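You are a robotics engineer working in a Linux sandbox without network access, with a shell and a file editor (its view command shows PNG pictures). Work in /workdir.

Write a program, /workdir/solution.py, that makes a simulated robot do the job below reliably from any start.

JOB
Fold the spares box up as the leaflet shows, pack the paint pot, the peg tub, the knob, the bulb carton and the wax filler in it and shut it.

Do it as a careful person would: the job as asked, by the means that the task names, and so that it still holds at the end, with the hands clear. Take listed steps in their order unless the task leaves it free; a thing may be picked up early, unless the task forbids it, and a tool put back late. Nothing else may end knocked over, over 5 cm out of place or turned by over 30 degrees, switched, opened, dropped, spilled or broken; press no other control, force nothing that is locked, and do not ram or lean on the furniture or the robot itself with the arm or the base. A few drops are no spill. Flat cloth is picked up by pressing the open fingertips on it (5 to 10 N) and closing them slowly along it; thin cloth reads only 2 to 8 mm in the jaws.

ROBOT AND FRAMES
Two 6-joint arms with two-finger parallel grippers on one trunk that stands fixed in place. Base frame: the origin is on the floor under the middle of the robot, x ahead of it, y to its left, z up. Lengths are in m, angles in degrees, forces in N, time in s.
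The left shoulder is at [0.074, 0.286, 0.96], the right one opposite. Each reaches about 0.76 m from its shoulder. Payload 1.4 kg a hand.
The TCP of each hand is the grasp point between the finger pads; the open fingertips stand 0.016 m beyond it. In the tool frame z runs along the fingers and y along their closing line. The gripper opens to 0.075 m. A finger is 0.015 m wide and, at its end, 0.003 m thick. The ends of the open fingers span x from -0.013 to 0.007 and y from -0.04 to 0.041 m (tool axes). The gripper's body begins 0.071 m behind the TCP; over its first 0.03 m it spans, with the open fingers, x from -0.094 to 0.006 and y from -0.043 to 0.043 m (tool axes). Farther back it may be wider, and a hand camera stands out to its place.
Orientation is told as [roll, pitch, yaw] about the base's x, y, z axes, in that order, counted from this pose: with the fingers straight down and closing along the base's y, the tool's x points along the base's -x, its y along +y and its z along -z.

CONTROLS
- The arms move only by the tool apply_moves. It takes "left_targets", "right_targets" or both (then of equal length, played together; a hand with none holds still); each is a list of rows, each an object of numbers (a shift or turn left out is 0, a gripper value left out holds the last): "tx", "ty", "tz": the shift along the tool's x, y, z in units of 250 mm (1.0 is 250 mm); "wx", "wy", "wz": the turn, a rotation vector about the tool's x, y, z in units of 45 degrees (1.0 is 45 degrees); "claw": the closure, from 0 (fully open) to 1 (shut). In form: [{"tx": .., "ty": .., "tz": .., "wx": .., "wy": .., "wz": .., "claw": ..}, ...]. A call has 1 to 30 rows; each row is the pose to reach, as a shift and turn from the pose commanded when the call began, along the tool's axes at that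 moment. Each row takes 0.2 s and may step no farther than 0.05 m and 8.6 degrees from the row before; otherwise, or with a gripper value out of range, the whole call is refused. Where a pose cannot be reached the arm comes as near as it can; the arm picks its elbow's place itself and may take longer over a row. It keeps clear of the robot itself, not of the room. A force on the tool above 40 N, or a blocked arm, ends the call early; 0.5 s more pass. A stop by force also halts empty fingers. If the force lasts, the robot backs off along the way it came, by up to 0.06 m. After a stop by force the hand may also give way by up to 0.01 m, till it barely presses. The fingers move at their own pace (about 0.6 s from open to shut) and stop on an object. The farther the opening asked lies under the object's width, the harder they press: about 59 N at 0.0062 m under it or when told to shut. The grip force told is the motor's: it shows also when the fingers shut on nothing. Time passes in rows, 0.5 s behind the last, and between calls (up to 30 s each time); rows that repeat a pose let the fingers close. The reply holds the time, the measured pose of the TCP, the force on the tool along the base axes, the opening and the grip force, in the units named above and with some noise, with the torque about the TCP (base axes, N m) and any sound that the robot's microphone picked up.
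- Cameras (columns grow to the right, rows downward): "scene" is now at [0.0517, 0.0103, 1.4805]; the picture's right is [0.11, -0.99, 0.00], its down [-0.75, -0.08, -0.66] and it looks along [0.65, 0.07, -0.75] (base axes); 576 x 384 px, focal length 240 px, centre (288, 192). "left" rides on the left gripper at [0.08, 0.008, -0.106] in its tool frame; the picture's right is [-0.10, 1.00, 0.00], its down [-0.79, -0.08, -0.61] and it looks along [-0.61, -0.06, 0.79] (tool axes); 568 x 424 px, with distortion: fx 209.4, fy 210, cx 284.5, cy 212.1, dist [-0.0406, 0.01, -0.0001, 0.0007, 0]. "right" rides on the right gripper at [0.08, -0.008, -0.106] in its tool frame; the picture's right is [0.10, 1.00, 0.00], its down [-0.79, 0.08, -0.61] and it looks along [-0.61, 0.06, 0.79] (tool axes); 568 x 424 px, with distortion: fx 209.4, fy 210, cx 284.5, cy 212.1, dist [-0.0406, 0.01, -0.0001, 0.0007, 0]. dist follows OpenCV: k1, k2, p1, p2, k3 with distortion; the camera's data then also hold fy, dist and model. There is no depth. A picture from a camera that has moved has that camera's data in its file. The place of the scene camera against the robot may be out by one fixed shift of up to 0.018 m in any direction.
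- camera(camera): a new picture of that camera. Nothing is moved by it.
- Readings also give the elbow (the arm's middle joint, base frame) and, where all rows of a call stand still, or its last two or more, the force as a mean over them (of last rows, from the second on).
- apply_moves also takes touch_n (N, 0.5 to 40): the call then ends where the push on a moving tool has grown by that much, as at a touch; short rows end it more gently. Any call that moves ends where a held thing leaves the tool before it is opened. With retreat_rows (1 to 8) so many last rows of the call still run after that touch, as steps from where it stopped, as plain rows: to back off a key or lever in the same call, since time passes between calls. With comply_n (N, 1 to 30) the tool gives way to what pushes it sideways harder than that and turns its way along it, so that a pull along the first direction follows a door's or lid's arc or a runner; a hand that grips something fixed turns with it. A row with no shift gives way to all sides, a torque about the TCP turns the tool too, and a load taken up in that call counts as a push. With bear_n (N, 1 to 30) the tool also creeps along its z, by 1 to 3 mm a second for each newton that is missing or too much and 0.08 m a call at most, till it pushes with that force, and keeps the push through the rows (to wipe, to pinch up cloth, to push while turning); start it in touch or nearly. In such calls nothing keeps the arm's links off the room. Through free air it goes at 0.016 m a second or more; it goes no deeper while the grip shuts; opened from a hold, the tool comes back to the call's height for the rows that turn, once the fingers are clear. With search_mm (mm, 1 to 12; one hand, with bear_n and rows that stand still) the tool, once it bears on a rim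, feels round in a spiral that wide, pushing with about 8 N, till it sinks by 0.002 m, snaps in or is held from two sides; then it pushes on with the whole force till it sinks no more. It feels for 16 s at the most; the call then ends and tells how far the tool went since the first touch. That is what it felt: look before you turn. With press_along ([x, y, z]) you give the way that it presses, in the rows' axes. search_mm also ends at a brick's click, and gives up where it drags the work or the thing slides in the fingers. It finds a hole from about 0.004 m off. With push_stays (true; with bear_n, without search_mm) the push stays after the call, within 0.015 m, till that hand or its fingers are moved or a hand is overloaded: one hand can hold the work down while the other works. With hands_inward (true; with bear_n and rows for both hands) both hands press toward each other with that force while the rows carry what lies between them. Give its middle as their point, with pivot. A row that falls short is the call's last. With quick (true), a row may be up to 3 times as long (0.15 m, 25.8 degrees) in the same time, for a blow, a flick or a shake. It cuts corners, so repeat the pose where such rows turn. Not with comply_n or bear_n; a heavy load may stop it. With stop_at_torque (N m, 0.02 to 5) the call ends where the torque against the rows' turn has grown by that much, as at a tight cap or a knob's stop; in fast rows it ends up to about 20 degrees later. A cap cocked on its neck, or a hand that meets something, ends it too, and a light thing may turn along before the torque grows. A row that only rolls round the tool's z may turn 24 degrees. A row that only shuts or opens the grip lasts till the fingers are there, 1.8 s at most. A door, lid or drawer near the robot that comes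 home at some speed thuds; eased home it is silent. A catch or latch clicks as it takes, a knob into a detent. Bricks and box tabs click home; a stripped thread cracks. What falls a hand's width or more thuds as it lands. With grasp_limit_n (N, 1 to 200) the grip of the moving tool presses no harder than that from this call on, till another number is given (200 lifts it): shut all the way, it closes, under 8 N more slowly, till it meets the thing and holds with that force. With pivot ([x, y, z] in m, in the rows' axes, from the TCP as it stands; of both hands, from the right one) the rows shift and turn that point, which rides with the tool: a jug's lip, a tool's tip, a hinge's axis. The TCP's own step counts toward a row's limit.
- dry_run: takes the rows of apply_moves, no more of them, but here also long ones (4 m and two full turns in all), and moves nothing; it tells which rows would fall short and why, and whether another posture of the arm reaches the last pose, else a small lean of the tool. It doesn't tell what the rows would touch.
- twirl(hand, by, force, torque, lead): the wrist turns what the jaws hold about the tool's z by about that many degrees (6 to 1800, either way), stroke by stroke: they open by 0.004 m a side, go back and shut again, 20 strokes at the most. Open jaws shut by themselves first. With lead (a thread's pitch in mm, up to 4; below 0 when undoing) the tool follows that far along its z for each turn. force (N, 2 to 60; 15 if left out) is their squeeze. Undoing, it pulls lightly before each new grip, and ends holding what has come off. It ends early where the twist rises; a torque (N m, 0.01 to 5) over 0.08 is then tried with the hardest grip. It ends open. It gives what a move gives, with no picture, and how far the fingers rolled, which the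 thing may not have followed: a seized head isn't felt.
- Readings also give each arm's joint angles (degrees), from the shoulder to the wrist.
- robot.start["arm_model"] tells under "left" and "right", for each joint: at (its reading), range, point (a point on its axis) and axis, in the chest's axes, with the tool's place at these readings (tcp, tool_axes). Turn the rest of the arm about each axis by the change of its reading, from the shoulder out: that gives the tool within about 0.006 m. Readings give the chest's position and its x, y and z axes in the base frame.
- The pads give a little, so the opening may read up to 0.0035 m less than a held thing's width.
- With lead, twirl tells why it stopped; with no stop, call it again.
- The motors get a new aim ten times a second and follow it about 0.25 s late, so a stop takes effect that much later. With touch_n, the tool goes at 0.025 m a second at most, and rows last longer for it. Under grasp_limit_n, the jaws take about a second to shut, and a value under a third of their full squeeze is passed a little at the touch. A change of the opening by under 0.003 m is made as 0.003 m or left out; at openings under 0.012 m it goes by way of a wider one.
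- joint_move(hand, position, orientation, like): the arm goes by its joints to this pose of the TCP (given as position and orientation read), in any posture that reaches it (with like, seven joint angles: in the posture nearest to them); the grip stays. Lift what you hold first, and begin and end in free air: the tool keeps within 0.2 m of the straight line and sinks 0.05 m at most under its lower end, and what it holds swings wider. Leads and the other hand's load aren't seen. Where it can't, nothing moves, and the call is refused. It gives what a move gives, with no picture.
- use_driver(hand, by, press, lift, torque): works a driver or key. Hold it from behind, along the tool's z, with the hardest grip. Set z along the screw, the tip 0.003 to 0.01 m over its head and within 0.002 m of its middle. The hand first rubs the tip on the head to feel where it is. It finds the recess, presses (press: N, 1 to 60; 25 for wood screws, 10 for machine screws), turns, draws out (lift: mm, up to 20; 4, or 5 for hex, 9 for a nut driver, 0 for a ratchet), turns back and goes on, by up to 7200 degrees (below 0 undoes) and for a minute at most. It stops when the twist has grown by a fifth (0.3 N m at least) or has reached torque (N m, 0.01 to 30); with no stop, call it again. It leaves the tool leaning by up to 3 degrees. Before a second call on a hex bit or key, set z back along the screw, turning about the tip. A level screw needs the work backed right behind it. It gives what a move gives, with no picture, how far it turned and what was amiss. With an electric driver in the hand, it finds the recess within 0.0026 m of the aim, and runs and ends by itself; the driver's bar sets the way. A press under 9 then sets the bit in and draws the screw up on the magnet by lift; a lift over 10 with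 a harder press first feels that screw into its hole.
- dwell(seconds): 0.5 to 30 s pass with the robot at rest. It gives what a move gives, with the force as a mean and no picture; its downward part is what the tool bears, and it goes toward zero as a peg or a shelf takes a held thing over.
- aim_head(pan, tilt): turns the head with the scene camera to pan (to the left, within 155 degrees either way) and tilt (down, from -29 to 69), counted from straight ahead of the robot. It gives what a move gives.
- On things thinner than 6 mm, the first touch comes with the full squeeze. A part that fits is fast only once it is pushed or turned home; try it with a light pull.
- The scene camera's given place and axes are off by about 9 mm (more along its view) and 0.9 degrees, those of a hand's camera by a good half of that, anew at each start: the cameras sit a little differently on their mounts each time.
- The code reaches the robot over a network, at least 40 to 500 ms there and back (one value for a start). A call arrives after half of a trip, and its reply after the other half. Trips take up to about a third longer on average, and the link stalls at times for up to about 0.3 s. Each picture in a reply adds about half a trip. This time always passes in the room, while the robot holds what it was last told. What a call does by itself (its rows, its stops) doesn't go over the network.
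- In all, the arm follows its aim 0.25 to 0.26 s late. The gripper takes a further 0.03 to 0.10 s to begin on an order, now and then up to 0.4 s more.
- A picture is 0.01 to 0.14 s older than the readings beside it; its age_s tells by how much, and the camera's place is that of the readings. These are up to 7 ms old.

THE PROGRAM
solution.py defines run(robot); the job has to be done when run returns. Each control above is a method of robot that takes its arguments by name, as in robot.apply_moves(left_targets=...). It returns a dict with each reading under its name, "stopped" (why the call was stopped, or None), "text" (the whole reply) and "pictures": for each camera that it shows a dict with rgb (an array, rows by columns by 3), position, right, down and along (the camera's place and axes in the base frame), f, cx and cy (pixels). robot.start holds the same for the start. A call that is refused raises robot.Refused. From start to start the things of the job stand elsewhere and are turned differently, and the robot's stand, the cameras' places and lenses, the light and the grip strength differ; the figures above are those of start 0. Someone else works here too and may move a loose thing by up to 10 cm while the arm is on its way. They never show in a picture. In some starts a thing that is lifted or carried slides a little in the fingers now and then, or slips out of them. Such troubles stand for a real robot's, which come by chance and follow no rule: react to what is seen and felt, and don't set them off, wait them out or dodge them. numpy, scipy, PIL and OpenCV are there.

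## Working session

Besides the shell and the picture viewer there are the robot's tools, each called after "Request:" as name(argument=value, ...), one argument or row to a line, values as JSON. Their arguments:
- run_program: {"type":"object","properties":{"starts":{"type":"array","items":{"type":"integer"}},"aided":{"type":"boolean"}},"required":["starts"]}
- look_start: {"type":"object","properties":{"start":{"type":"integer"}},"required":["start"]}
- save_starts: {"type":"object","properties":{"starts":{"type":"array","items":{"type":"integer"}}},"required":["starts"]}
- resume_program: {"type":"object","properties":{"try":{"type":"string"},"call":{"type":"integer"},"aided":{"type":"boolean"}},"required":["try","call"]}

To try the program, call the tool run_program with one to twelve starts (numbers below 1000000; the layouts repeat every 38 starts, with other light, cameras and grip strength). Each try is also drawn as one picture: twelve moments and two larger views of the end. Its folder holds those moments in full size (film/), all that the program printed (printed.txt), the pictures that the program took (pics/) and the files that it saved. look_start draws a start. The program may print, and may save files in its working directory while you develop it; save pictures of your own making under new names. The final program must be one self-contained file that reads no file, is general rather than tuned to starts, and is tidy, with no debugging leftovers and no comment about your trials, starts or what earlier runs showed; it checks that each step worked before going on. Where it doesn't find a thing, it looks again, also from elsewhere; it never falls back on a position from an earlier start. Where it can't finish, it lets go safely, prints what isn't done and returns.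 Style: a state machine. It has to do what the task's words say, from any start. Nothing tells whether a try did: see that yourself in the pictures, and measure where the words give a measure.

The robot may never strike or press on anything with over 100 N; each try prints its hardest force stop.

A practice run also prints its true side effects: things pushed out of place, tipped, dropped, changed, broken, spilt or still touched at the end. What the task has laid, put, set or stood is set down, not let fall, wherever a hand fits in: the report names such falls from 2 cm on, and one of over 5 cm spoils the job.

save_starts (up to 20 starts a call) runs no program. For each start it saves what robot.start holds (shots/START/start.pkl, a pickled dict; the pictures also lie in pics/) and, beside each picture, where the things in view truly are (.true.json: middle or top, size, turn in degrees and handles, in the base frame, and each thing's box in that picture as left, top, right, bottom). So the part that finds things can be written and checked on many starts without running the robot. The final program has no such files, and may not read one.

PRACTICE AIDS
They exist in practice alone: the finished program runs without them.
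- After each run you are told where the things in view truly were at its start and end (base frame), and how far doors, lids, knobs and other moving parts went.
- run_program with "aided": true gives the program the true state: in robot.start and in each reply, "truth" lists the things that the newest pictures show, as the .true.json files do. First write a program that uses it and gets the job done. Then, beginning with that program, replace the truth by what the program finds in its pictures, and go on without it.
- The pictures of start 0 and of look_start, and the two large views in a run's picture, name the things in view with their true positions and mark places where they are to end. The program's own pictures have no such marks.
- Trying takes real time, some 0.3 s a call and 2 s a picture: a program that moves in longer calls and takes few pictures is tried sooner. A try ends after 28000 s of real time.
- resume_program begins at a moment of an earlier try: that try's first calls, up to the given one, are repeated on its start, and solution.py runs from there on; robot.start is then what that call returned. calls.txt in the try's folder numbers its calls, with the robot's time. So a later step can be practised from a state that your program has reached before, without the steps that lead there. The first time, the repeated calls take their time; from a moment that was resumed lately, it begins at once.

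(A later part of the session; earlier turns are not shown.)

```bash
cd /workdir; cat src/3_vision.py src/4_rig.py
```

```text
# ---------------------------------------------------------------------------------------------
# Seeing the box
# ---------------------------------------------------------------------------------------------

CARD_WARMTH = 0.1  # log(green / blue) of card above that of the table, in light or shade
EDGE_WIDTH = 3  # pixels on each side of an edge that are compared


def sample(image, pixels):
    pixels = pixels.astype(np.float32).reshape(len(pixels), -1, 2)
    return cv2.remap(image, pixels, None, cv2.INTER_LINEAR, borderMode=cv2.BORDER_REPLICATE)


class Picture:
    """One picture, with its camera's pose in the work frame."""

    def __init__(self, data, pose, joints=None):
        self.pose, self.joints = pose, joints
        self.focal = np.array([data['f'], data.get('fy', data['f'])])
        self.centre = np.array([data['cx'], data['cy']])
        self.distortion = data.get('dist', [0.0] * 5)
        self.rgb = cv2.GaussianBlur(data['rgb'].astype(np.float32), (0, 0), 0.7)
        red, green, blue = np.moveaxis(np.log(self.rgb + 4), -1, 0)
        self.warmth, self.redness, self.light = green - blue, red - green, (red + green + blue) / 3
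        self.colours = self.cardness = self.hidden = None

    def project(self, points, pose=None):
        local = carry(inv(self.pose if pose is None else pose), points)
        x, y = np.moveaxis(local[..., :2] / np.maximum(local[..., 2:], 1e-3), -1, 0)
        k1, k2, p1, p2, k3 = self.distortion
        r = np.minimum(x * x + y * y, 4)
        scale = 1 + r * (k1 + r * (k2 + r * k3))
        bent = np.stack([x * scale + 2 * p1 * x * y + p2 * (r + 2 * x * x),
                         y * scale + p1 * (r + 2 * y * y) + 2 * p2 * x * y], -1)
        return self.centre + self.focal * bent

    def shows(self, pixels, border=4):
        return ((pixels > border) & (pixels < np.array(self.light.shape[::-1]) - border)).all(-1)

    def card_colours(self, blank):
        """The warmth and brightness of the card, taken from the flat blank."""
        middle = np.array(list(itertools.product(span(-0.12, 0.26, 0.01), span(-0.08, 0.08, 0.01), [0])))
        pixels = self.project(carry(blank.pose, middle))
        pixels = pixels[self.shows(pixels)]
        warmth, light = sample(self.warmth, pixels), sample(self.light, pixels)
        lit = light > np.percentile(light, 80) - 0.3
        return np.array([np.median(warmth[lit]), np.median(light[lit])])

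    def set_colours(self, colours):
        """Tell card from table, and mask what is neither (mostly the robot)."""
        self.colours = colours
        cardness = (self.warmth - colours[0]) / CARD_WARMTH + 1
        shade = colours[1] - cv2.blur(self.light, (3, 3))
        other = (cardness < -0.75) | (shade > 1.3) | (shade > 0.85) & (cardness < 0.4)
        self.cardness = np.clip(cardness, 0, 1).astype(np.float32)
        self.hidden = cv2.dilate(other.astype(np.float32), np.ones((5, 5)))
        return self

    def expected_edges(self, box, pose):
        """The edges of the box that should show: card against table, or lit against shaded."""
        points, outward, normals = box.edges()
        eye = pose[:3, 3]
        distance = norm(points - eye, axis=1)
        sight = (points - eye) / distance[:, None]
        across = unit(np.cross(sight, np.cross(outward, normals)))
        across *= np.sign((across * outward).sum(1) + 1e-9)[:, None]
        corners = points + normals * np.sign((across * normals).sum(1))[:, None] * CARD / 2
        step = (CARD + 1.5 * distance / self.focal[0])[:, None]
        behind = box.first_hit(eye, corners + across * step)[0]
        visible = (1 - box.first_hit(eye, points)[1]) * distance < 0.006
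        faces = box.frames()[behind, :3, 2]
        lit = (-np.sign((normals * sight).sum(1)) * normals[:, 2]
               + np.sign((faces * sight).sum(1)) * faces[:, 2])
        over_beam = points + (eye - points) * np.clip(BEAM_TOP / eye[2], 0, 1)
        visible &= np.minimum(points[:, 0], over_beam[:, 0]) > BEAM_FRONT + 0.025
        outline = behind < 0
        points = np.where(outline[:, None], corners, points)
        keep = (visible & (outline | (abs(lit) > 0.35)) & self.shows(self.project(points, pose))
                & (sight @ pose[:3, 2] > 0.3))
        return (points[keep], np.cross(outward, normals)[keep], across[keep],
                np.where(outline, 0, np.sign(lit))[keep], BLANK.edge_panels[keep])

    def match(self, box, pose, reach):
        """Look for the expected edges within so many metres of where they should be."""
        points, tangents, across, shading, panels = self.expected_edges(box, pose)
        if not len(points):
            return None
        pixels = self.project(points, pose)
        slopes = np.stack([self.project(points + 1e-4 * axis, pose) - pixels
                           for axis in (X, Y, Z)], -1) / 1e-4
        normals = unit(np.einsum('nij,nj->ni', slopes, tangents))[:, ::-1] * [1, -1]
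        normals *= np.sign(np.einsum('ni,nij,nj->n', normals, slopes, across))[:, None]
        slopes = np.einsum('ni,nij->nj', normals, slopes)
        window = np.clip(reach * norm(slopes, axis=1), 1.5, 30)
        half = int(window.max()) + 2
        steps = np.arange(-half - EDGE_WIDTH, half + EDGE_WIDTH + 1)
        lines = pixels[:, None] + normals[:, None] * steps[:, None]
        values = np.where(shading[:, None] == 0, sample(self.cardness, lines),
                          shading[:, None] * sample(self.light, lines) / 0.3).astype(np.float32)
        kernel = np.r_[[1.0] * EDGE_WIDTH, 0, [-1.0] * EDGE_WIDTH][None] / EDGE_WIDTH
        inner = slice(EDGE_WIDTH, -EDGE_WIDTH)
        hidden = cv2.filter2D(sample(self.hidden, lines), -1, abs(kernel))[:, inner] > 0.01
        response = cv2.filter2D(values, -1, kernel)[:, inner]
        before, peak, after = response[:, :-2], response[:, 1:-1], response[:, 2:]
        found = np.where((peak >= before) & (peak >= after) & ~hidden[:, 1:-1],
                         np.clip(peak, 0, 1), 0)
        offsets = (np.arange(1 - half, half)
                   + 0.5 * (before - after) / np.minimum(before - 2 * peak + after, -1e-6))
        worth = found * np.exp(-0.5 * (np.clip(offsets, -99, 99) / window[:, None]) ** 2)
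        best = np.arange(len(points)), worth.argmax(1)
        return dict(points=points, panels=panels, slopes=slopes, window=window,
                    offsets=offsets[best], found=(found[best] > 0.45) & (worth[best] > 0.05),
                    worth=worth[best], open=~hidden[:, half], outline=shading == 0)


def edge_jacobians(box, eye, match):
    """How the matched edges move in the picture with the box's place, the creases and the camera."""
    points, slopes = match['points'], match['slopes']
    frames = box.frames()
    axes = np.einsum('pij,pj->pi', frames[:, :3, :3], BLANK.axes)
    pivots = carry(frames, BLANK.pivots[:, None])[:, 0]
    turns = (np.cross(axes, points[:, None] - pivots) * slopes[:, None]).sum(-1)
    of_box = np.c_[slopes[:, :2], np.radians(turns) * BLANK.carried_by[match['panels']]]
    return of_box, -np.c_[slopes, np.cross(points - eye, slopes)]


def nudged(pose, vector):
    """A camera's pose after a small shift and a small turn about its own place."""
    return shift(*pose[:3, 3]) @ pose_from(vector) @ shift(*-pose[:3, 3]) @ pose


def fit_box(box, pictures, box_slack, camera_slack, reaches):
    """Fit the box's place and creases, and each camera's pose, to the edges in the pictures.

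    The slacks say how far each may be off: x, y, yaw and the creases; a camera's shift and turn.
    Returns the box, the cameras' poses and the information that the edges gave on all of these.
    """
    size = len(box_slack)
    prior = np.diag(np.r_[box_slack, np.tile(np.repeat(camera_slack, 3), len(pictures))] ** -2.0)
    change, information = np.zeros(len(prior)), np.zeros_like(prior)

    def state():
        angles = {name: box.angles[name] + by for name, by in zip(BLANK.names[1:], change[3:])}
        poses = [nudged(picture.pose, by) for picture, by in zip(pictures, change[size:].reshape(-1, 6))]
        return Box(placed(*place_of(box.pose) + change[:3]), angles), poses

    for reach in reaches:
        now, poses = state()
        rows, offsets, spreads = [np.zeros((0, len(prior)))], [[]], [[]]
        for k, (picture, pose) in enumerate(zip(pictures, poses)):
            match = picture.match(now, pose, reach)
            if match is None:
                continue
            row = np.zeros((len(match['points']), len(prior)))
            row[:, :size], row[:, size + 6 * k:size + 6 * k + 6] = edge_jacobians(now, pose[:3, 3], match)
            found = match['found']
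            rows.append(row[found])
            offsets.append(match['offsets'][found])
            spreads.append(np.maximum(match['window'] / 4, np.where(match['outline'], 0.7, 1.0))[found])
        rows, offsets, spreads = map(np.concatenate, (rows, offsets, spreads))
        step = np.zeros(len(prior))
        for _ in range(6):
            weights = 0.5 / (spreads ** 2 + (offsets - rows @ step) ** 2)
            information = rows.T @ (rows * weights[:, None])
            step = np.linalg.solve(information + prior, rows.T @ (weights * offsets) - prior @ change)
        change += step
    return *state(), information


def agreement(box, pictures, poses, reach=0.002):
    """For each panel, how many of its edge points are borne out, and how many should be."""
    tally = np.zeros((2, len(BLANK.names)))
    for picture, pose in zip(pictures, poses):
        match = picture.match(box, pose, reach)
        if match is not None:
            seen = match['open']
            tally += [np.bincount(match['panels'][seen], counts[seen], len(BLANK.names))
                      for counts in (np.minimum(match['worth'] / 0.7, 1), np.ones(len(seen)))]
    return tally


# ---------------------------------------------------------------------------------------------
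# The table and what stands on it
# ---------------------------------------------------------------------------------------------

CELL = 0.005
MAP_CORNER = np.array([0.0, -0.7])
MAP_POINTS = np.stack(np.meshgrid(np.arange(0, 1.0, CELL), np.arange(-0.7, 0.8, CELL), [0.0],
                                  indexing='ij'), -1)[:, :, 0]
WORK_AREA = (abs(MAP_POINTS[..., 0] - 0.45) < 0.25) & (abs(MAP_POINTS[..., 1]) < 0.42)
BOARD_HEIGHT = 0.012


def from_above(picture, image, height=0.0):
    """An image of this picture as a map of the plane at that height."""
    return sample(image, picture.project(MAP_POINTS + height * Z))


def distance_to(mask):
    return cv2.distanceTransform((~mask).astype(np.uint8), cv2.DIST_L2, 5) * CELL


def opened(mask, size):
    disc = cv2.getStructuringElement(cv2.MORPH_ELLIPSE, (size, size))
    return cv2.morphologyEx(mask.astype(np.uint8), cv2.MORPH_OPEN, disc) > 0


def largest_part(mask):
    count, labels, stats, _ = cv2.connectedComponentsWithStats(mask.astype(np.uint8))
    return labels == 1 + stats[1:, 4].argmax() if count > 1 else mask


def hull_of(mask):
    filled = np.zeros(mask.shape, np.uint8)
    if mask.any():
        cv2.fillConvexPoly(filled, cv2.convexHull(cv2.findNonZero(mask.astype(np.uint8))), 1)
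    return filled > 0


def search_box(picture, box, ignore):
    """Where on the table the outline of the box, folded as it is, suits the scene picture best."""
    card = from_above(picture, picture.cardness) * ~ignore
    eye, middle, size = picture.pose[:3, 3], box.pose[:2, 3], 80
    found = []
    for yaw in range(-180, 180, 4):
        shape = np.zeros((2 * size + 1, 2 * size + 1), np.uint8)
        for frame, corners in zip(box.changed(pose=placed(*middle, yaw)).frames(), BLANK.corners):
            corners = carry(frame, corners)
            on_table = eye[:2] + (corners - eye)[:, :2] * eye[2] / (eye[2] - corners[:, 2:])
            cv2.fillPoly(shape, [np.int32((on_table - middle)[:, ::-1] / CELL + size + 0.5)], 1)
        shape = shape.astype(np.float32)
        scores = cv2.filter2D(card, -1, 1.1 * shape - cv2.GaussianBlur(shape, (0, 0), 3))
        best = np.where(WORK_AREA, scores, -np.inf).argmax()
        found.append((scores.flat[best], *MAP_POINTS.reshape(-1, 3)[best, :2], yaw))
    return box.changed(pose=placed(*max(found)[1:]))


def search_blank(picture):
    """The flat blank in a first scene picture, whose colours are set on the way."""
    warmth, redness, light = (from_above(picture, image)
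                              for image in (picture.warmth, picture.redness, picture.light))
    bright = WORK_AREA & (light > np.percentile(light[WORK_AREA], 75) - 0.2)
    card = bright & (warmth > np.percentile(warmth[bright], 70))
    picture.set_colours([np.median(warmth[card]), np.median(light[card])])
    board = (redness > np.median(redness[card]) + 0.04) | (light < picture.colours[1] - 0.3)
    blank = search_box(picture, Box(placed(0.4, 0.0, 0.0)), board)
    picture.set_colours(picture.card_colours(blank))
    return blank


class Room:
    """Maps of the table top, the board and the things that stand tall on the table."""

    def __init__(self, picture, blank):
        cardness = (from_above(picture, picture.warmth) - picture.colours[0]) / CARD_WARMTH + 1
        light = from_above(picture, picture.light) - picture.colours[1]
        card = distance_to(blank.clearance(MAP_POINTS[:, :, None], np.zeros(1)) < 0.002) < 0.012
        in_view = picture.shows(picture.project(MAP_POINTS)) & (MAP_POINTS[..., 0] > 0.22)
        wood = (abs(cardness) < 0.55) & (light > -0.55)
        free = largest_part(opened((wood | card) & in_view, 5))
        top = hull_of(opened(free & wood, 5))
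        white = (cardness < -0.6) & (light > -0.15) & (distance_to(top) < 0.15)
        count, labels = cv2.connectedComponents(opened(top & ~free, 5).astype(np.uint8))
        brown = np.bincount(labels.ravel(), ((cardness > 0.3) * 1.0 - white).ravel(), count)
        self.board = hull_of(labels == 1 + brown[1:].argmax()) if count > 1 else labels > 0
        tall = opened((top & ~free | white) & in_view & (distance_to(self.board) > 0.03), 7)
        first_row = in_view.any(1).argmax()
        top[:first_row] = top[first_row + 1]
        self.to_board, self.to_tall = distance_to(self.board), distance_to(tall)
        self.on_table = distance_to(~top) - distance_to(top)
        self.spares = np.zeros((0, 3))

    @staticmethod
    def read(chart, points):
        cells = np.int32((points[..., :2] - MAP_CORNER) / CELL + 0.5)
        return chart[np.clip(cells[..., 0], 0, chart.shape[0] - 1),
                     np.clip(cells[..., 1], 0, chart.shape[1] - 1)]

    def clearance(self, middles, radii):
        """How far balls (..., balls, 3) are from the board, the spares and what stands tall."""
        board = np.maximum(self.read(self.to_board, middles), middles[..., 2] - BOARD_HEIGHT)
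        apart = (np.minimum(board, self.read(self.to_tall, middles)) - radii).min(-1)
        if len(self.spares):
            to_spares = ball_clearance(middles, radii, self.spares, np.full(len(self.spares), 0.032))
            apart = np.minimum(apart, to_spares)
        return apart


# ---------------------------------------------------------------------------------------------
# The robot: moves and pictures in the work frame
# ---------------------------------------------------------------------------------------------

ROW_TURN = 7.5
HEAD = dict(pan=0, tilt=62)
OPEN_TIPS = np.array([[0.005, -0.0395, -0.001], [0.005, 0.0395, -0.001]])


def told_pose(data):
    """The pose that a picture's own data give for its camera."""
    pose = shift(*np.subtract(data['position'], TABLE_GUESS * Z))
    axes = np.array([data['right'], data['down'], data['along']]).T
    pose[:3, :3] = Rotation.from_matrix(axes).as_matrix()
    return pose


def between(start, end, fraction):
    change = vector_from(inv(start) @ end)
    return start @ pose_from(change * fraction)


def rows_needed(start, end, step):
    change = vector_from(inv(start) @ end)
    return max(1, int(np.ceil(max(norm(change[:3]) / step, np.degrees(norm(change[3:])) / ROW_TURN))))


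class Rig:
    """Moves the hands to where they should truly be, and takes pictures with true poses."""

    def __init__(self, robot):
        self.robot = robot
        self.reading = robot.start
        self.arms = {side: Arm(side) for side in (LEFT, RIGHT)}
        self.commanded = {side: self.read_pose(side) for side in self.arms}
        self.camera_seats = {side: inv(self.read_pose(side)) @ told_pose(robot.start['pictures'][arm.name])
                             for side, arm in self.arms.items()}
        self.scene_error = np.eye(4)
        self.colours = {}

    def read_pose(self, side):
        name = self.arms[side].name
        attitude = np.eye(4)
        attitude[:3, :3] = Rotation.from_euler('xyz', self.reading[f'{name}_orientation'], True).as_matrix()
        place = np.subtract(self.reading[f'{name}_position'], TABLE_GUESS * Z)
        return shift(*place) @ attitude @ DOWN @ TIP_FROM_TCP

    def joints(self, side):
        return self.arms[side].solve(self.read_pose(side))[0]

    def pose(self, side):
        return self.arms[side].true_pose(self.joints(side))

    def aim(self, side):
        """Where the hand has been told to be; it lies beyond whatever the hand presses on."""
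        arm = self.arms[side]
        return arm.true_pose(arm.solve(self.commanded[side])[0])

    def gap(self, side):
        return self.reading[f'{self.arms[side].name}_finger_gap']

    def resync(self, side, share=1.0):
        """Take the measured pose for the commanded one, where that is no longer known."""
        self.commanded[side] = between(self.commanded[side], self.read_pose(side), share)

    def send(self, side, poses, gap=None, **options):
        """Play poses, given as readings, as rows. Returns why they were stopped, if they were."""
        for first in range(0, len(poses), 30):
            origin = inv(self.commanded[side] @ inv(TIP_FROM_TCP))
            rows = []
            for pose in poses[first:first + 30]:
                change = vector_from(origin @ pose @ inv(TIP_FROM_TCP)) / np.repeat([0.25, np.pi / 4], 3)
                rows.append(dict(zip(('tx', 'ty', 'tz', 'wx', 'wy', 'wz'), change.tolist())))
                if gap is not None:
                    rows[-1]['claw'] = float(np.clip(1 - gap / FULL_GAP, 0, 1))
            try:
                self.reading = self.robot.apply_moves(**{f'{self.arms[side].name}_targets': rows}, **options)
            except self.robot.Refused as refusal:
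                raise Setback(f'a move was refused: {refusal}') from None
            self.commanded[side] = poses[first:first + 30][-1]
            stopped = self.reading['stopped'] or ('out of reach' in self.reading['text'] and 'out of reach')
            if stopped:
                self.resync(side)
                return stopped
        return None

    def move(self, side, poses, gap=None, step=0.02, **options):
        """Move the fingertips through these poses along straight lines."""
        arm, dense, last = self.arms[side], [], self.aim(side)
        for pose in poses:
            count = rows_needed(last, pose, step)
            dense += [between(last, pose, (k + 1) / count) for k in range(count)]
            last = pose
        dense = np.array(dense)
        if arm.reach(dense)[1].min() < -0.004:
            raise Setback(f'the {arm.name} hand cannot reach')
        stopped = self.send(side, arm.links(arm.joints_for(dense))[-1], gap, **options)
        if stopped and not ('held thing' in stopped and gap is not None):
            raise Setback(f'the {arm.name} hand was stopped: {stopped}')
        if stopped:  # the robot takes card that yields between moving jaws for a lost load
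            self.move(side, poses[-1:], gap, step, **options)

    def swing(self, side, route, gap=None):
        """Move through a list of joint angles, evenly in the joints."""
        arm, dense = self.arms[side], []
        for start, end in zip([arm.solve(self.commanded[side])[0]] + route[:-1], route):
            fine = arm.links(np.linspace(start, end, 11))[-1]
            changes = np.array([vector_from(change) for change in inv(fine[:-1]) @ fine[1:]])
            count = 10 * max(norm(changes[:, :3], axis=1).max() / 0.04,
                             np.degrees(norm(changes[:, 3:], axis=1).max()) / ROW_TURN)
            dense += list(np.linspace(start, end, int(count) + 2)[1:])
        stopped = self.send(side, arm.links(np.array(dense + dense[-1:]))[-1], gap)
        if stopped:
            raise Setback(f'the {arm.name} arm was stopped: {stopped}')
        self.resync(side, 0.3)

    def jaws(self, side, gap, force=200):
        self.send(side, [self.commanded[side]], gap, grasp_limit_n=force)
        return self.gap(side)

    def press(self, side, force):
        """Bear on what the fingertips touch, and keep it up while the other hand works."""
        stopped = self.send(side, [self.commanded[side]] * 8, bear_n=force, push_stays=True)
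        self.resync(side)
        if stopped:
            raise Setback(f'pressing was stopped: {stopped}')

    def wait(self, seconds):
        self.reading = self.robot.dwell(seconds=seconds)

    def camera_pose(self, side, joints):
        arm = self.arms[side]
        return arm.true_pose(joints) @ self.camera_seats[side] @ arm.mount

    def picture(self, side=None):
        """A picture from a hand's camera, or from the scene camera."""
        name = self.arms[side].name if side else 'scene'
        data = self.robot.camera(camera=name)['pictures'][name]
        if side:
            joints = self.arms[side].solve(told_pose(data) @ inv(self.camera_seats[side]))[0]
            picture = Picture(data, self.camera_pose(side, joints), joints)
        else:
            picture = Picture(data, told_pose(data) @ self.scene_error)
        return picture.set_colours(self.colours[side]) if side in self.colours else picture


# ---------------------------------------------------------------------------------------------
# Calibration: the flat blank serves as the target
# ---------------------------------------------------------------------------------------------

FIXED_CREASES = [1e-3] * (len(BLANK.names) - 1)


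def sight_blank(picture, blank):
    """The camera's pose as the flat blank shows it, and a weight matrix for it; or None."""
    told = picture.pose
    for x, y in itertools.product((0, 0.035, -0.035), repeat=2):
        picture.pose = shift(x, y) @ told
        picture.set_colours(picture.card_colours(blank))
        _, poses, information = fit_box(blank, [picture], np.r_[1e-6, 1e-6, 1e-4, FIXED_CREASES],
                                        (0.03, 0.08), (0.04, 0.04, 0.03, 0.02, 0.01, 0.005, 0.003, 0.003))
        found, expected = agreement(blank, [picture], poses).sum(1)
        if found > max(70, 0.8 * expected):
            spread = inv(information[-6:, -6:]) + np.diag(np.repeat([0.0006, 0.002], 3) ** 2)
            return poses[0], np.linalg.cholesky(inv(spread)).T
    picture.pose = told
    return None


def fingertip_pixels(pictures):
    """Where a hand's open fingertips show: they alone stay dark in all of its pictures."""
    brightness = np.percentile([picture.rgb.mean(2) for picture in pictures], 80, axis=0)
    column, row = np.int32(pictures[0].centre) - [0, 62]
    tips = []
    for left in (column - 95, column):
        patch = cv2.resize(brightness[row:row + 100, left:left + 95].astype(np.float32), None,
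                           fx=4, fy=4, interpolation=cv2.INTER_CUBIC)
        dark = patch < (np.percentile(patch[-120:], 10) + np.median(patch[:200])) / 2
        rows, columns = np.nonzero(largest_part(dark))
        end = rows < rows.min() + 10
        tips.append([left + (columns[end].mean() + 0.5) / 4 - 0.5, row + rows.min() / 4 - 0.5])
    return np.array(tips)


def calibrate(rig, sightings, fingertips):
    """Set the arms' errors from sightings (side, picture, pose, weights) and fingertip pixels."""
    def misfit(x):
        stand = pose_from(np.r_[x[:3] * 0.02, 0, 0, x[3] * 0.02])
        misfits = [x]
        for (side, arm), errors in zip(rig.arms.items(), x[4:].reshape(2, -1)):
            arm.set_errors(ERROR_MEAN + ERROR_SPREAD * errors, stand)
            own = [sighting[1:] for sighting in sightings if sighting[0] == side]
            if not own:
                continue
            pictures, seen, weights = zip(*own)
            seen, told = np.array(seen), rig.camera_pose(side, np.array([p.joints for p in pictures]))
            turns = Rotation.from_matrix(seen[:, :3, :3] @ inv(told[:, :3, :3])).as_rotvec()
            misfits.append(np.einsum('nij,nj->ni', weights, np.c_[(seen - told)[:, :3, 3], turns]).ravel())
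            if side in fingertips:
                pixels = pictures[0].project(OPEN_TIPS, rig.camera_seats[side] @ arm.mount)
                misfits.append((pixels - fingertips[side]).ravel() / 0.7)
        return np.concatenate(misfits)

    best = least_squares(misfit, np.zeros(4 + 2 * len(ERROR_MEAN)), loss='soft_l1', f_scale=3,
                         ftol=1e-4).x
    return misfit(best)[len(best):]
```

```bash
cd /workdir; cat src/5_plan.py src/6_folds.py; cat dev/off.py; cat tmp/p1.py
```

```text
# ---------------------------------------------------------------------------------------------
# Planning: where the box has to lie for a step, and how the arms get to their poses
# ---------------------------------------------------------------------------------------------

AMPLE, ENOUGH, SCANT = 0.028, 0.012, 0.002  # room to spare
PLACES = np.array(list(itertools.product(np.arange(0.27, 0.53, 0.0125), np.arange(-0.16, 0.27, 0.015),
                                         np.arange(-42, 103, 6.0))))


def leaning(side, lean=0.0, pitch=0.0, yaw=0.0):
    """A hand that leans out to one side, its fingers pitched forward, turned about their line."""
    return turn(X, -side * lean) @ turn(Y, -pitch) @ turn(Z, yaw) @ DOWN


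def parked_pose(side):
    """Out of the scene camera's view of the table."""
    return shift(0.275, 0.455 * side, 0.315) @ turn(Z, 35 * side) @ leaning(side, pitch=35)


def watching_pose(side):
    """Out of the way, with the hand's camera on the place where the box is worked on."""
    return shift(0.36, 0.03 + 0.27 * side, 0.27) @ turn(Z, -60 * side) @ leaning(side, pitch=25)


def distance_between(places, place):
    change = places - place
    return np.hypot(change[..., 0], change[..., 1]) + 0.003 * abs(change[..., 2])


class Rehearsal:
    """Takes the place of a Performer to note the poses that a step needs, in the box frame."""

    def __init__(self, box):
        self.box = box.changed(pose=np.eye(4))
        self.shapes = [self.box]
        self.hands = {}
        self.moments = []

    def angle(self, name):
        return self.box.angles[name]

    def expect(self, angles):
        self.box = self.box.changed(angles)

    def move(self, side, poses, gap=None, step=None):
        self.moments += [(side, pose, self.hands.get(-side)) for pose in (poses[:-1:3] + poses[-1:])]
        self.hands[side] = poses[-1]

    def reach(self, side, pose, gap):
        self.move(side, [pose])

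    def leave(self, side):
        self.hands.pop(side, None)

    def tip(self, side):
        return self.hands[side][:3, 3]

    def table_offset(self, side, pose):
        return 0.0

    def _pass(self, *arguments, **options):
        """What happens without a change of pose needs no rehearsal."""

    look = wait = grip = jaws = press = let_up = _pass


class Planner:
    def __init__(self, rig, room):
        self.arms, self.room = rig.arms, room

    def box_room(self, box, poses):
        """How much room the box has, folded as it is, at each of these poses."""
        points = carry(poses, box.changed(pose=np.eye(4)).edges()[0][::4])
        floor = carry(poses, BLANK.corners[0])
        on_table = np.minimum(Room.read(self.room.on_table, points).min(-1) + 0.075,
                              Room.read(self.room.on_table, floor).min(-1) + 0.015)
        return np.minimum(on_table, self.room.clearance(points, np.zeros(points.shape[-2])))

    def arm_room(self, side, poses, other_poses):
        """How much room an arm has at each of these poses, beside the other arm at its own."""
        joints, room = self.arms[side].reach(poses)
        balls = self.arms[side].balls(joints)
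        other_balls = self.arms[-side].balls(self.arms[-side].reach(other_poses)[0])
        hand = hand_balls(0.05)
        return np.min([room, trunk_clearance(*balls) - 0.004, ball_clearance(*balls, *other_balls),
                       self.room.clearance(carry(poses, hand[:, :3]), hand[:, 3])], 0)

    def step_room(self, moments, poses, room, least):
        """The least room during a step, for the box at each pose; exact only above `least`."""
        room = np.minimum(room, AMPLE)
        for thorough in (False, True):
            for side, hand, other in moments:
                alive = np.flatnonzero(room > least)
                if not len(alive):
                    return room
                if thorough:
                    beside = watching_pose(-side) if other is None else poses[alive] @ other
                    found = self.arm_room(side, poses[alive] @ hand, beside)
                else:
                    found = self.arms[side].reach(poses[alive] @ hand)[1]
                room[alive] = np.minimum(room[alive], found)
        return room

    def choose(self, step, styles, box, places):
        """The best of these places and styles for a step: its room, the place and the style."""
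        poses = placed(*places.T)
        free = self.box_room(box, poses)
        effort = 0.012 * distance_between(places, place_of(box.pose))
        best = (-0.02, -0.02, places[0], None)
        for ranks in sorted(itertools.product(*(range(len(ways)) for ways in styles.values())), key=sum):
            style = {name: ways[rank] for (name, ways), rank in zip(styles.items(), ranks)}
            rehearsal = Rehearsal(box)
            step(rehearsal, **style)
            cost = effort + 0.0012 * sum(ranks)
            room = self.step_room(rehearsal.moments, poses, free, best[0] + cost)
            k = (room - cost).argmax()
            if room[k] - cost[k] > best[0]:
                best = (room[k] - cost[k], room[k], places[k], style)
        return best[1:]

    def slide_path(self, box, goal):
        """Places that lead the box to the goal without touching anything on the table."""
        start = place_of(box.pose)
        needed = min(ENOUGH, self.box_room(box, placed(*np.array([start, goal]).T)).min()) - 0.004
        vias = PLACES[::3][self.box_room(box, placed(*PLACES[::3].T)) > needed]
        vias = vias[np.argsort(distance_between(vias, start) + distance_between(vias, goal))]
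        for via in [(start + goal) / 2, *vias[:600]]:
            path = np.vstack([np.linspace(start, via, 9)[:-1], np.linspace(via, goal, 9)])
            if self.box_room(box, placed(*path.T)).min() > needed:
                return path
        raise Setback('there is no free way to slide the box')

    def slide_hold(self, box, path):
        """The hand, and its pose on the card, that can lead the box farthest along a path."""
        local, hand = box.changed(pose=np.eye(4)), hand_balls(FULL_GAP)
        above_card = hand[hand[:, 2] < -0.01]
        along = (0.0, -0.03, 0.035) + ((0.19,) if box.angles['back wall'] < 5 else ())
        options = []
        for side, x, y, yaw, pitch in itertools.product((LEFT, RIGHT), along, (0.0, -0.04, 0.04),
                                                        range(-120, 121, 30), (0, 20)):
            hold = shift(x, y, CARD) @ turn(Z, yaw) @ leaning(side, pitch=pitch)
            if local.clearance(carry(raised(hold, 0.01), above_card[:, :3]), above_card[:, 3]) < 0.012:
                continue
            poses = placed(*path.T) @ hold
            room = self.arm_room(side, np.stack([poses, raised(poses, 0.08)]), watching_pose(-side))
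            room = np.minimum.accumulate(room.min(0))
            count = int((room > 0.006).sum())
            options.append((count, min(room[count - 1], AMPLE) - 0.05 * np.hypot(x, y) - 2e-4 * pitch,
                            side, hold))
        count, _, side, hold = max(options, key=lambda option: option[:2])
        if count < 3:
            raise Setback('no hand can slide the box')
        return side, hold, path[:count]

    def route(self, side, start, goal, other_joints, box, load=np.zeros((0, 4))):
        """Joint angles that lead an arm from start to goal, clear of everything."""
        arm = self.arms[side]
        other = self.arms[-side].balls(other_joints)
        hand = np.vstack([hand_balls(FULL_GAP), load])

        def room(joints):
            balls = arm.balls(joints)
            middles = carry(arm.true_pose(joints), hand[:, :3])
            return np.min([trunk_clearance(*balls), ball_clearance(*balls, *other),
                           self.room.clearance(middles, hand[:, 3]), box.clearance(middles, hand[:, 3]),
                           (middles[..., 2] - hand[:, 3]).min(-1)], 0)

        def via(pose):
            return np.clip(arm.reach(pose)[0], JOINT_RANGE[0] + 4, JOINT_RANGE[1] - 4)

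        ends = [[[]] + [[via(shift(x, 0, z) @ arm.true_pose(end))]
                        for x, z in ((0, 0.05), (0, 0.11), (0.04, 0.17))] for end in (start, goal)]
        middles = [[], [via(raised(watching_pose(side), 0.04))]]
        routes = [first + middle + last + [goal]
                  for first, middle, last in itertools.product(ends[0], middles, ends[1])]
        routes.sort(key=lambda route: abs(np.diff([start] + route, axis=0))[:, :5].sum())
        at_ends, rated = room(np.array([start, goal])), []
        for route in routes:
            joints = np.vstack([np.linspace(a, b, 14) for a, b in zip([start] + route, route)])
            places = arm.links(joints)[-1][:, :3, 3]
            from_ends = norm(places - places[[0, -1], None], axis=-1)
            wanted = np.minimum((at_ends[:, None] - 0.003 + 0.1 * from_ends).min(0), 0.025)
            rated.append((room(joints) - wanted).min())
            if rated[-1] >= 0:
                break
        return routes[int(np.argmax(rated))]


# ---------------------------------------------------------------------------------------------
# The folds. Each is written in the box frame; `do` is a Rehearsal or the Performer.
#
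# A fresh crease is stiff and springs flat again unless it is bent past about 30 degrees. After
# that it is soft, and comes back to about two thirds of the fold: so all folds go well past square.
# ---------------------------------------------------------------------------------------------

SET_TIME = 7  # seconds for which a fold is held
ONE_CARD, DOUBLE_WALL = (0.001, 0.006), (0.005, 0.016)  # what the jaws read on them

# The flaps that are folded by gripping and twisting: the way up, and a frame on the crease.
FLAPS = {'left side': (LEFT, shift(0, SIDE_Y, CARD / 2)),
         'right side': (RIGHT, shift(0, -SIDE_Y, CARD / 2)),
         'left lid wing': (LEFT, shift(0.21, WING_Y, CARD / 2)),
         'right lid wing': (RIGHT, shift(0.21, -WING_Y, CARD / 2)),
         'lid flap': (LEFT, shift(FLAP_X, 0, CARD / 2) @ turn(Z, -90))}


def flap_grip(name, angle, pitch):
    """Fingers on both faces of a flap that stands at this angle."""
    side, crease = FLAPS[name]
    return crease @ turn(X, side * angle) @ shift(y=side * 0.019) @ leaning(side, 90, pitch)


def wall_grip(side, angle, pitch):
    return flap_grip(f'{SIDE_NAME[side]} side', angle, pitch)


def front_grip(side, lean, along=0.035):
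    """Fingers on both faces of the finished front wall."""
    return shift(-0.0735, side * along, 0.022) @ leaning(side, lean, 0, -90 * side)


def nosed_up(angle):
    """The box tipped on its front edge, so that the lid leaves the table."""
    return turn(Y, -angle, (-0.078, 0, 0))


def take(do, side, pose, gap, reads):
    """Come down over a wall, check on the way that the box still lies there, and grip it."""
    do.reach(side, backed(pose, 0.055), gap)
    do.look(side)
    do.move(side, [pose], gap)
    do.grip(side, reads)


def take_side_wall(do, side, pitch):
    take(do, side, wall_grip(side, do.angle(f'{SIDE_NAME[side]} side'), pitch), 0.04, ONE_CARD)


def let_go(do, side, pose, gap=0.025):
    do.jaws(side, gap)
    do.move(side, [backed(pose, 0.055)])
    do.leave(side)


def pin(do, side, y, pitch, force):
    """Hold the card down with closed fingers."""
    pose = shift(0, y, CARD) @ leaning(side, 20, pitch)
    do.reach(side, backed(pose, 0.06), 0.0)
    do.look(side)
    do.move(side, [backed(pose, 0.012)])
    do.move(side, [backed(pose, -0.003)], step=0.005)
    do.press(side, force)


def start_side_by_edge(do, side, pitch):
    """Pin one side and lift the blank by its other edge, till that side's crease has given."""
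    def on_edge(angle, push):
        (cos, sin), (half_cos, _) = cos_sin(angle), cos_sin(angle / 2)
        tip = shift(0, side * (SIDE_Y - 0.26 * cos + push * half_cos), (0.26 - push / 2) * sin)
        return tip @ turn(Y, -0.6 * angle - pitch) @ leaning(-side, 8) @ shift(y=side * FULL_GAP / 2)

    beside = on_edge(0, -0.018)
    do.reach(-side, raised(beside, 0.06), FULL_GAP)
    pin(do, side, side * 0.124, pitch, 18)
    do.move(-side, [raised(beside, 0.012)])
    floor = do.table_offset(-side, beside)
    path = [(0, 0.0), (0, 0.035)] + [(angle, 0.035 + angle * 2e-4) for angle in span(8, 46)]
    do.move(-side, [raised(on_edge(*at), floor - 0.001) for at in path], step=0.008)
    do.wait(2)
    path = [(angle, 0.03) for angle in span(38, 8)] + [(3, 0.025), (2, -0.015)]
    do.move(-side, [raised(on_edge(*at), floor) for at in path], step=0.012)
    do.move(-side, [raised(beside, 0.06)])
    do.let_up(side)


def start_side_by_wall(do, side, pitch):
    """Pin one side and lift the blank by the opposite wall, till that side's crease has given."""
    def lifted(angle):
        return turn(X, -side * angle, (0, side * SIDE_Y, CARD / 2)) @ wall_grip(-side, 85 - 0.7 * angle, pitch)

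    take_side_wall(do, -side, pitch)
    pin(do, side, side * 0.124, pitch, 17)
    do.move(-side, [lifted(angle) for angle in span(0, 60)])
    do.wait(2)
    do.move(-side, [lifted(angle) for angle in span(60, 0)])
    let_go(do, -side, lifted(0))
    do.let_up(side)


def scoop_pose(name, pitch, gap, out, height):
    """Open jaws aslant before a flap, the lower fingertip so far out from the crease."""
    side, crease = FLAPS[name]
    pose = crease @ shift(0, side * out, height - CARD / 2) @ leaning(side, 48, pitch)
    return pose @ shift(y=np.sign(pose[2, 1]) * gap / 2)


def twist_up(do, side, name, pitch, top):
    """Fold a gripped flap right over, which presses the rest of the box on the table."""
    do.move(side, [flap_grip(name, angle, pitch) for angle in span(45, top)])
    do.wait(SET_TIME)
    do.move(side, [flap_grip(name, angle, pitch) for angle in span(top, 88)])
    do.expect({name: 0.69 * top - 15})
    do.jaws(side, 0.025)
    do.move(side, [raised(flap_grip(name, 88, pitch), 0.055)])


def fold_side(do, side, pitch, helper_pitch):
    name = f'{SIDE_NAME[side]} side'
    if do.angle(f'{SIDE_NAME[-side]} side') > 50:
        start_side_by_wall(do, side, helper_pitch)
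    else:
        start_side_by_edge(do, side, helper_pitch)
    do.expect({name: max(9, do.angle(name))})
    do.reach(side, scoop_pose(name, pitch, 0.03, 0.068, 0.05), 0.03)
    do.look(side)
    pin(do, -side, 0.0, helper_pitch, 14)
    do.move(side, [scoop_pose(name, pitch, 0.03, 0.068, 0.016)])
    floor = do.table_offset(side, scoop_pose(name, pitch, 0.03, 0.068, 0.003)) + 0.003
    path = ((0.031, 0.0), (0.023, 0.022), (0.015, 0.04), (0.006, 0.02))
    do.move(side, [scoop_pose(name, pitch, 0.03, out, floor + height) for out, height in path], step=0.008)
    do.move(side, [flap_grip(name, 45, pitch)])
    do.grip(side, ONE_CARD)
    do.let_up(-side)
    do.leave(-side)
    twist_up(do, side, name, pitch, 137)


def fold_ear(do, side, end, askew, pitch, helper_pitch):
    """Twist an ear in while the other hand holds the opposite wall. The jaws start askew to it."""
    name, wall = f'{SIDE_NAME[side]} {end} ear', f'{SIDE_NAME[side]} side'
    way = -1 if end == 'front' else 1

    def grip(wall_angle, angle, jaw_angle):
        panel = Box(np.eye(4), {wall: wall_angle, name: angle}).frame(name)
        askew_by = turn(Y, -way * (jaw_angle - angle))
        return (panel @ shift(way * (EAR_X + 0.022), side * 0.13, CARD / 2) @ askew_by
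                @ turn(X, -90 * side) @ turn(Z, 90 - 90 * way) @ leaning(side, 0, pitch))

    take_side_wall(do, -side, helper_pitch)
    first = do.angle(name)
    jaws = max(askew, first)
    do.reach(side, backed(grip(do.angle(wall), first, jaws), 0.05), 0.07)
    do.look(side)
    do.move(side, [grip(do.angle(wall), first, jaws)])
    do.move(side, [grip(77, first + (jaws - first) / 3, jaws)], 0.0)
    do.grip(side, ONE_CARD)
    do.move(side, [grip(76, angle, angle) for angle in span(jaws, 140)])
    do.wait(SET_TIME)
    do.move(side, [grip(76, angle, angle) for angle in span(140, 85)])
    do.expect({name: 80})
    let_go(do, side, grip(76, 85, 85))
    let_go(do, -side, wall_grip(-side, do.angle(f'{SIDE_NAME[-side]} side'), helper_pitch))


def raise_front_wall(do, side, slide, pitch):
    """Stand the box on its nose: the table then folds the front wall up."""
    def tipped(angle):
        nose = shift(slide * angle / 85, 0, -0.004 * min(1, angle / 10))
        wall = upright + (89 - upright) * min(1, angle / 20)
        return nose @ turn(Y, -angle, (-WALL_X, 0, CARD / 2)) @ shift(x=0.01) @ wall_grip(side, wall, pitch)

    upright = do.angle(f'{SIDE_NAME[side]} side')
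    take(do, side, tipped(0), 0.04, ONE_CARD)
    do.move(side, [tipped(angle) for angle in span(0, 85)])
    do.wait(SET_TIME)
    do.move(side, [tipped(angle) for angle in span(85, 0)])
    do.expect({'front wall': 40})
    let_go(do, side, tipped(0))


def roll_front_wall(do, side, lean, helper_pitch):
    """Push the front flap up and over the ears with the back of a finger, then pinch it home."""
    def inner_tip(x, z, gap):
        pose = shift(x, side * 0.03, z) @ leaning(side, lean, 0, -90 * side)
        return pose @ shift(y=-np.sign(pose[0, 1]) * gap / 2)

    def behind_edge(angle):
        cos, sin = cos_sin(angle)
        return -WALL_X - 0.1 * cos - 0.004, 0.1 * sin - 0.013

    take_side_wall(do, -side, helper_pitch)
    do.move(-side, [wall_grip(-side, 90, helper_pitch)])
    first = min(do.angle('front wall'), 60)
    x, z = behind_edge(first)
    do.reach(side, inner_tip(x - 0.018, z + 0.05, 0), 0.0)
    path = [(x - 0.018, z)] + [behind_edge(angle) for angle in span(first, 90, 12)]
    path += [(-0.0735 + 0.036 * sin, 0.05 + 0.036 * cos) for cos, sin in map(cos_sin, (0, 20))]
    do.move(side, [inner_tip(*at, 0) for at in path], step=0.012)
    do.move(side, [inner_tip(-0.0735 + 0.036 * sin, 0.05 + 0.036 * cos, 0.05)
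                   for cos, sin in map(cos_sin, (45, 70, 90))], 0.05, step=0.012)
    do.expect({'front wall': 90, 'wall top': 70, 'inner wall': 30})
    let_go(do, -side, wall_grip(-side, 90, helper_pitch))
    for x, z, gap in ((-0.043, 0.03, 0.05), (-0.05, 0.025, 0.04), (-0.052, 0.01, 0.036),
                      (-0.056, -0.003, 0.029), (-0.06, -0.012, 0.022), (-0.075, 0.01, 0.0)):
        do.move(side, [inner_tip(x, z, gap)], gap, step=0.012)
    do.grip(side, DOUBLE_WALL)
    do.jaws(side, 0.0, 6)
    do.move(side, [inner_tip(-0.075, -0.025, 0), inner_tip(-0.075, 0.01, 0)], 0.0, step=0.008)
    do.expect({'wall top': 80, 'inner wall': 100} | {f'{side} {part}': 89 for side in SIDE_NAME.values()
                                                     for part in ('side', 'front ear')})
    do.jaws(side, 0.03)
    do.move(side, [inner_tip(-0.075, 0.075, 0)])


def fold_lid_flap(do, name, pitch, lean, along):
    """One hand tips the box, so that the other gets a finger under a flap of the lid."""
    side = FLAPS[name][0]
    hold = front_grip(-side, lean, along)
    do.reach(side, scoop_pose(name, pitch, 0.06, 0.07, 0.05), 0.06)
    take(do, -side, hold, 0.035, DOUBLE_WALL)
    do.look(side)
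    do.move(-side, [nosed_up(7) @ hold])
    do.move(side, [scoop_pose(name, pitch, 0.06, 0.07, 0.016)])
    floor = do.table_offset(side, scoop_pose(name, pitch, 0.06, 0.07, 0.003)) + 0.003
    do.move(side, [scoop_pose(name, pitch, 0.06, 0.018, floor + 0.002)], step=0.01)
    do.move(-side, [hold])
    do.move(side, [scoop_pose(name, pitch, 0.03, out, floor + 0.02) for out in (0.014, 0.006)], 0.03, step=0.008)
    do.move(side, [flap_grip(name, 45, pitch)])
    do.grip(side, ONE_CARD)
    if name != 'lid flap':
        let_go(do, -side, hold, 0.03)
    twist_up(do, side, name, pitch, 145)
    if name == 'lid flap':
        overfold_lid_flap(do, side, pitch)
        let_go(do, -side, hold, 0.03)


def overfold_lid_flap(do, side, pitch):
    """Press the flap flat on the lid, so that it comes to lean inward and clears the front wall."""
    def finger(x, z):
        return shift(x, 0, z) @ turn(Z, -90) @ leaning(side, 0, pitch)

    do.move(side, [finger(FLAP_X + 0.025, 0.07)], 0.0)
    path = [(FLAP_X + 0.025, 0.026)] + [(FLAP_X + 0.004 - 0.028 * sin, 0.003 + 0.026 * cos)
                                        for cos, sin in map(cos_sin, span(0, 75, 15))]
    do.move(side, [finger(*at) for at in path] + [finger(FLAP_X - 0.024, -0.003)], step=0.008)
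    do.wait(SET_TIME + 2)
    do.move(side, [finger(*at) for at in path[:0:-1]] + [finger(FLAP_X + 0.01, 0.07)], step=0.015)
    do.expect({'lid flap': 104})


def raise_back_wall(do, side, pitch, lean, along):
    """Tip the box, put closed fingers under the lid close to the back wall, and lever it up."""
    def rod(angle, depth, y=0.075, x=0.165):
        lid = Box(np.eye(4), {'back wall': angle}).frame('lid')
        return shift(*carry(lid, np.array([[x, side * y, depth]]))[0]) @ leaning(side, 48, pitch - angle / 5)

    hold = front_grip(-side, lean, along)
    do.reach(side, raised(rod(0, 0.007, 0.15), 0.06), 0.0)
    take(do, -side, hold, 0.035, DOUBLE_WALL)
    do.look(side)
    do.move(-side, [nosed_up(9) @ hold])
    do.move(side, [rod(0, 0.007, 0.15), rod(0, 0.007, 0.085)], step=0.012)
    do.move(-side, [raised(hold, -0.012)])
    lead, last = 0.015, -90
    for _ in range(24):  # the arm is soft: it is led on from where the fingers have got to
        x, _, z = do.tip(side)
        angle = np.degrees(np.arctan2(z, x - WALL_X))
        if angle > 85:
            break
        lead = min(lead + 0.008, 0.045) if angle - last < 4 else 0.025 if angle > 30 else lead
        last = angle
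        do.move(side, [rod(angle, lead)], step=0.015)
    do.wait(SET_TIME)
    do.move(side, [rod(angle, -0.01) for angle in span(80, 40, 20)] + [rod(35, -0.02, 0.17)])
    do.expect({'back wall': 42, 'lid': 4})
    let_go(do, -side, hold, 0.03)


"""offline helpers: exec the program's source parts + load collected data"""
import glob, pickle, sys, time
for _f in sorted(glob.glob('/workdir/src/[0-9]*.py')): exec(compile(open(_f).read(),_f,'exec'))
np.set_printoptions(precision=4, suppress=True, linewidth=200)
RUNS={int(d.split('start')[1]):d for d in glob.glob('/workdir/runs/05[5-8]_*')}
def loadrun(d):
    out=pickle.load(open(d+'/data.pkl','rb')); fs=[f for f in sorted(glob.glob(d+'/pics/*.png')) if '000_' not in f]
    for o,f in zip(out,fs): o['pic']['rgb']=cv2.imread(f)[:,:,::-1]; o['file']=f
    return out
def told(d):
    T=shift(*(np.array(d['position'])-[0,0,.74])); T[:3,:3]=Rotation.from_matrix(np.array([d['right'],d['down'],d['along']]).T).as_matrix(); return T
def truebox(truth):
    b=next(t for t in truth if t['name']=='spares box'); return Box(placed(*b['centre'][:2],b['yaw']+90))
def tile(ims,cols,out='/workdir/tmp/a.png'):
    H=max(i.shape[0] for i in ims);W=max(i.shape[1] for i in ims); M=np.zeros((H*((len(ims)+cols-1)//cols),W*cols,3),np.uint8)
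    for k,i in enumerate(ims): M[k//cols*H:k//cols*H+i.shape[0],k%cols*W:k%cols*W+i.shape[1]]=i
    cv2.imwrite(out,M[:,:,::-1])
exec(open('dev/off.py').read())
from functools import partial
rooms=pickle.load(open('tmp/rooms.pkl','rb')); errs=pickle.load(open('tmp/errs.pkl','rb'))
HP=(15,0,30)
STEPS=[('LS',partial(fold_side,side=LEFT),dict(pitch=(20,30,10),helper_pitch=(15,0,30)),{'left side':79}),
('RS',partial(fold_side,side=RIGHT),dict(pitch=(20,30,10),helper_pitch=HP),{'right side':79})]
for s in (LEFT,RIGHT):
    for e in ('front','back'): STEPS.append((SIDE_NAME[s][0]+e[0],partial(fold_ear,side=s,end=e),dict(askew=(45,),pitch=(0,10,-10,20,-20),helper_pitch=(20,)),{f'{SIDE_NAME[s]} {e} ear':80}))
STEPS+=[('FW',raise_front_wall,dict(side=(LEFT,RIGHT),slide=(.09,.05,.12),pitch=(-15,)),{'front wall':40}),
('roll',roll_front_wall,dict(side=(RIGHT,LEFT),lean=(0,10),helper_pitch=(0,-15,15)),{'front wall':90,'wall top':80,'inner wall':100,'left side':89,'right side':89})]
for n in ('lid flap','left lid wing','right lid wing'): STEPS.append((n[:7],partial(fold_lid_flap,name=n),dict(pitch=(30,38,20),lean=(0,20),along=(.035,)),{n:90}))
STEPS.append(('BW',raise_back_wall,dict(side=(LEFT,RIGHT),pitch=(20,30),lean=(0,20),along=(.04,)),{'back wall':42}))
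class Rg: pass
def setup(k):
    rig=Rg(); rig.arms={s:Arm(s) for s in (1,-1)}
    for s in (1,-1): rig.arms[s].__dict__=errs[k][s]
    room=Room.__new__(Room); room.__dict__=rooms[k][0]; return Planner(rig,room),Box(rooms[k][1])
if __name__=='__main__':
  for k in map(int,sys.argv[1:]):
    pl,box=setup(k); t0=time.time(); print(k,end=': ')
    for n,step,styles,after in STEPS:
        room,place,style=pl.choose(step,styles,box,PLACES)
        print(n,round(room*1e3),np.int32(place*[100,100,1]),*(style or {}).values(),end=' | ')
        box=box.changed(after,placed(*place))
    print('%.0fs'%(time.time()-t0))
```

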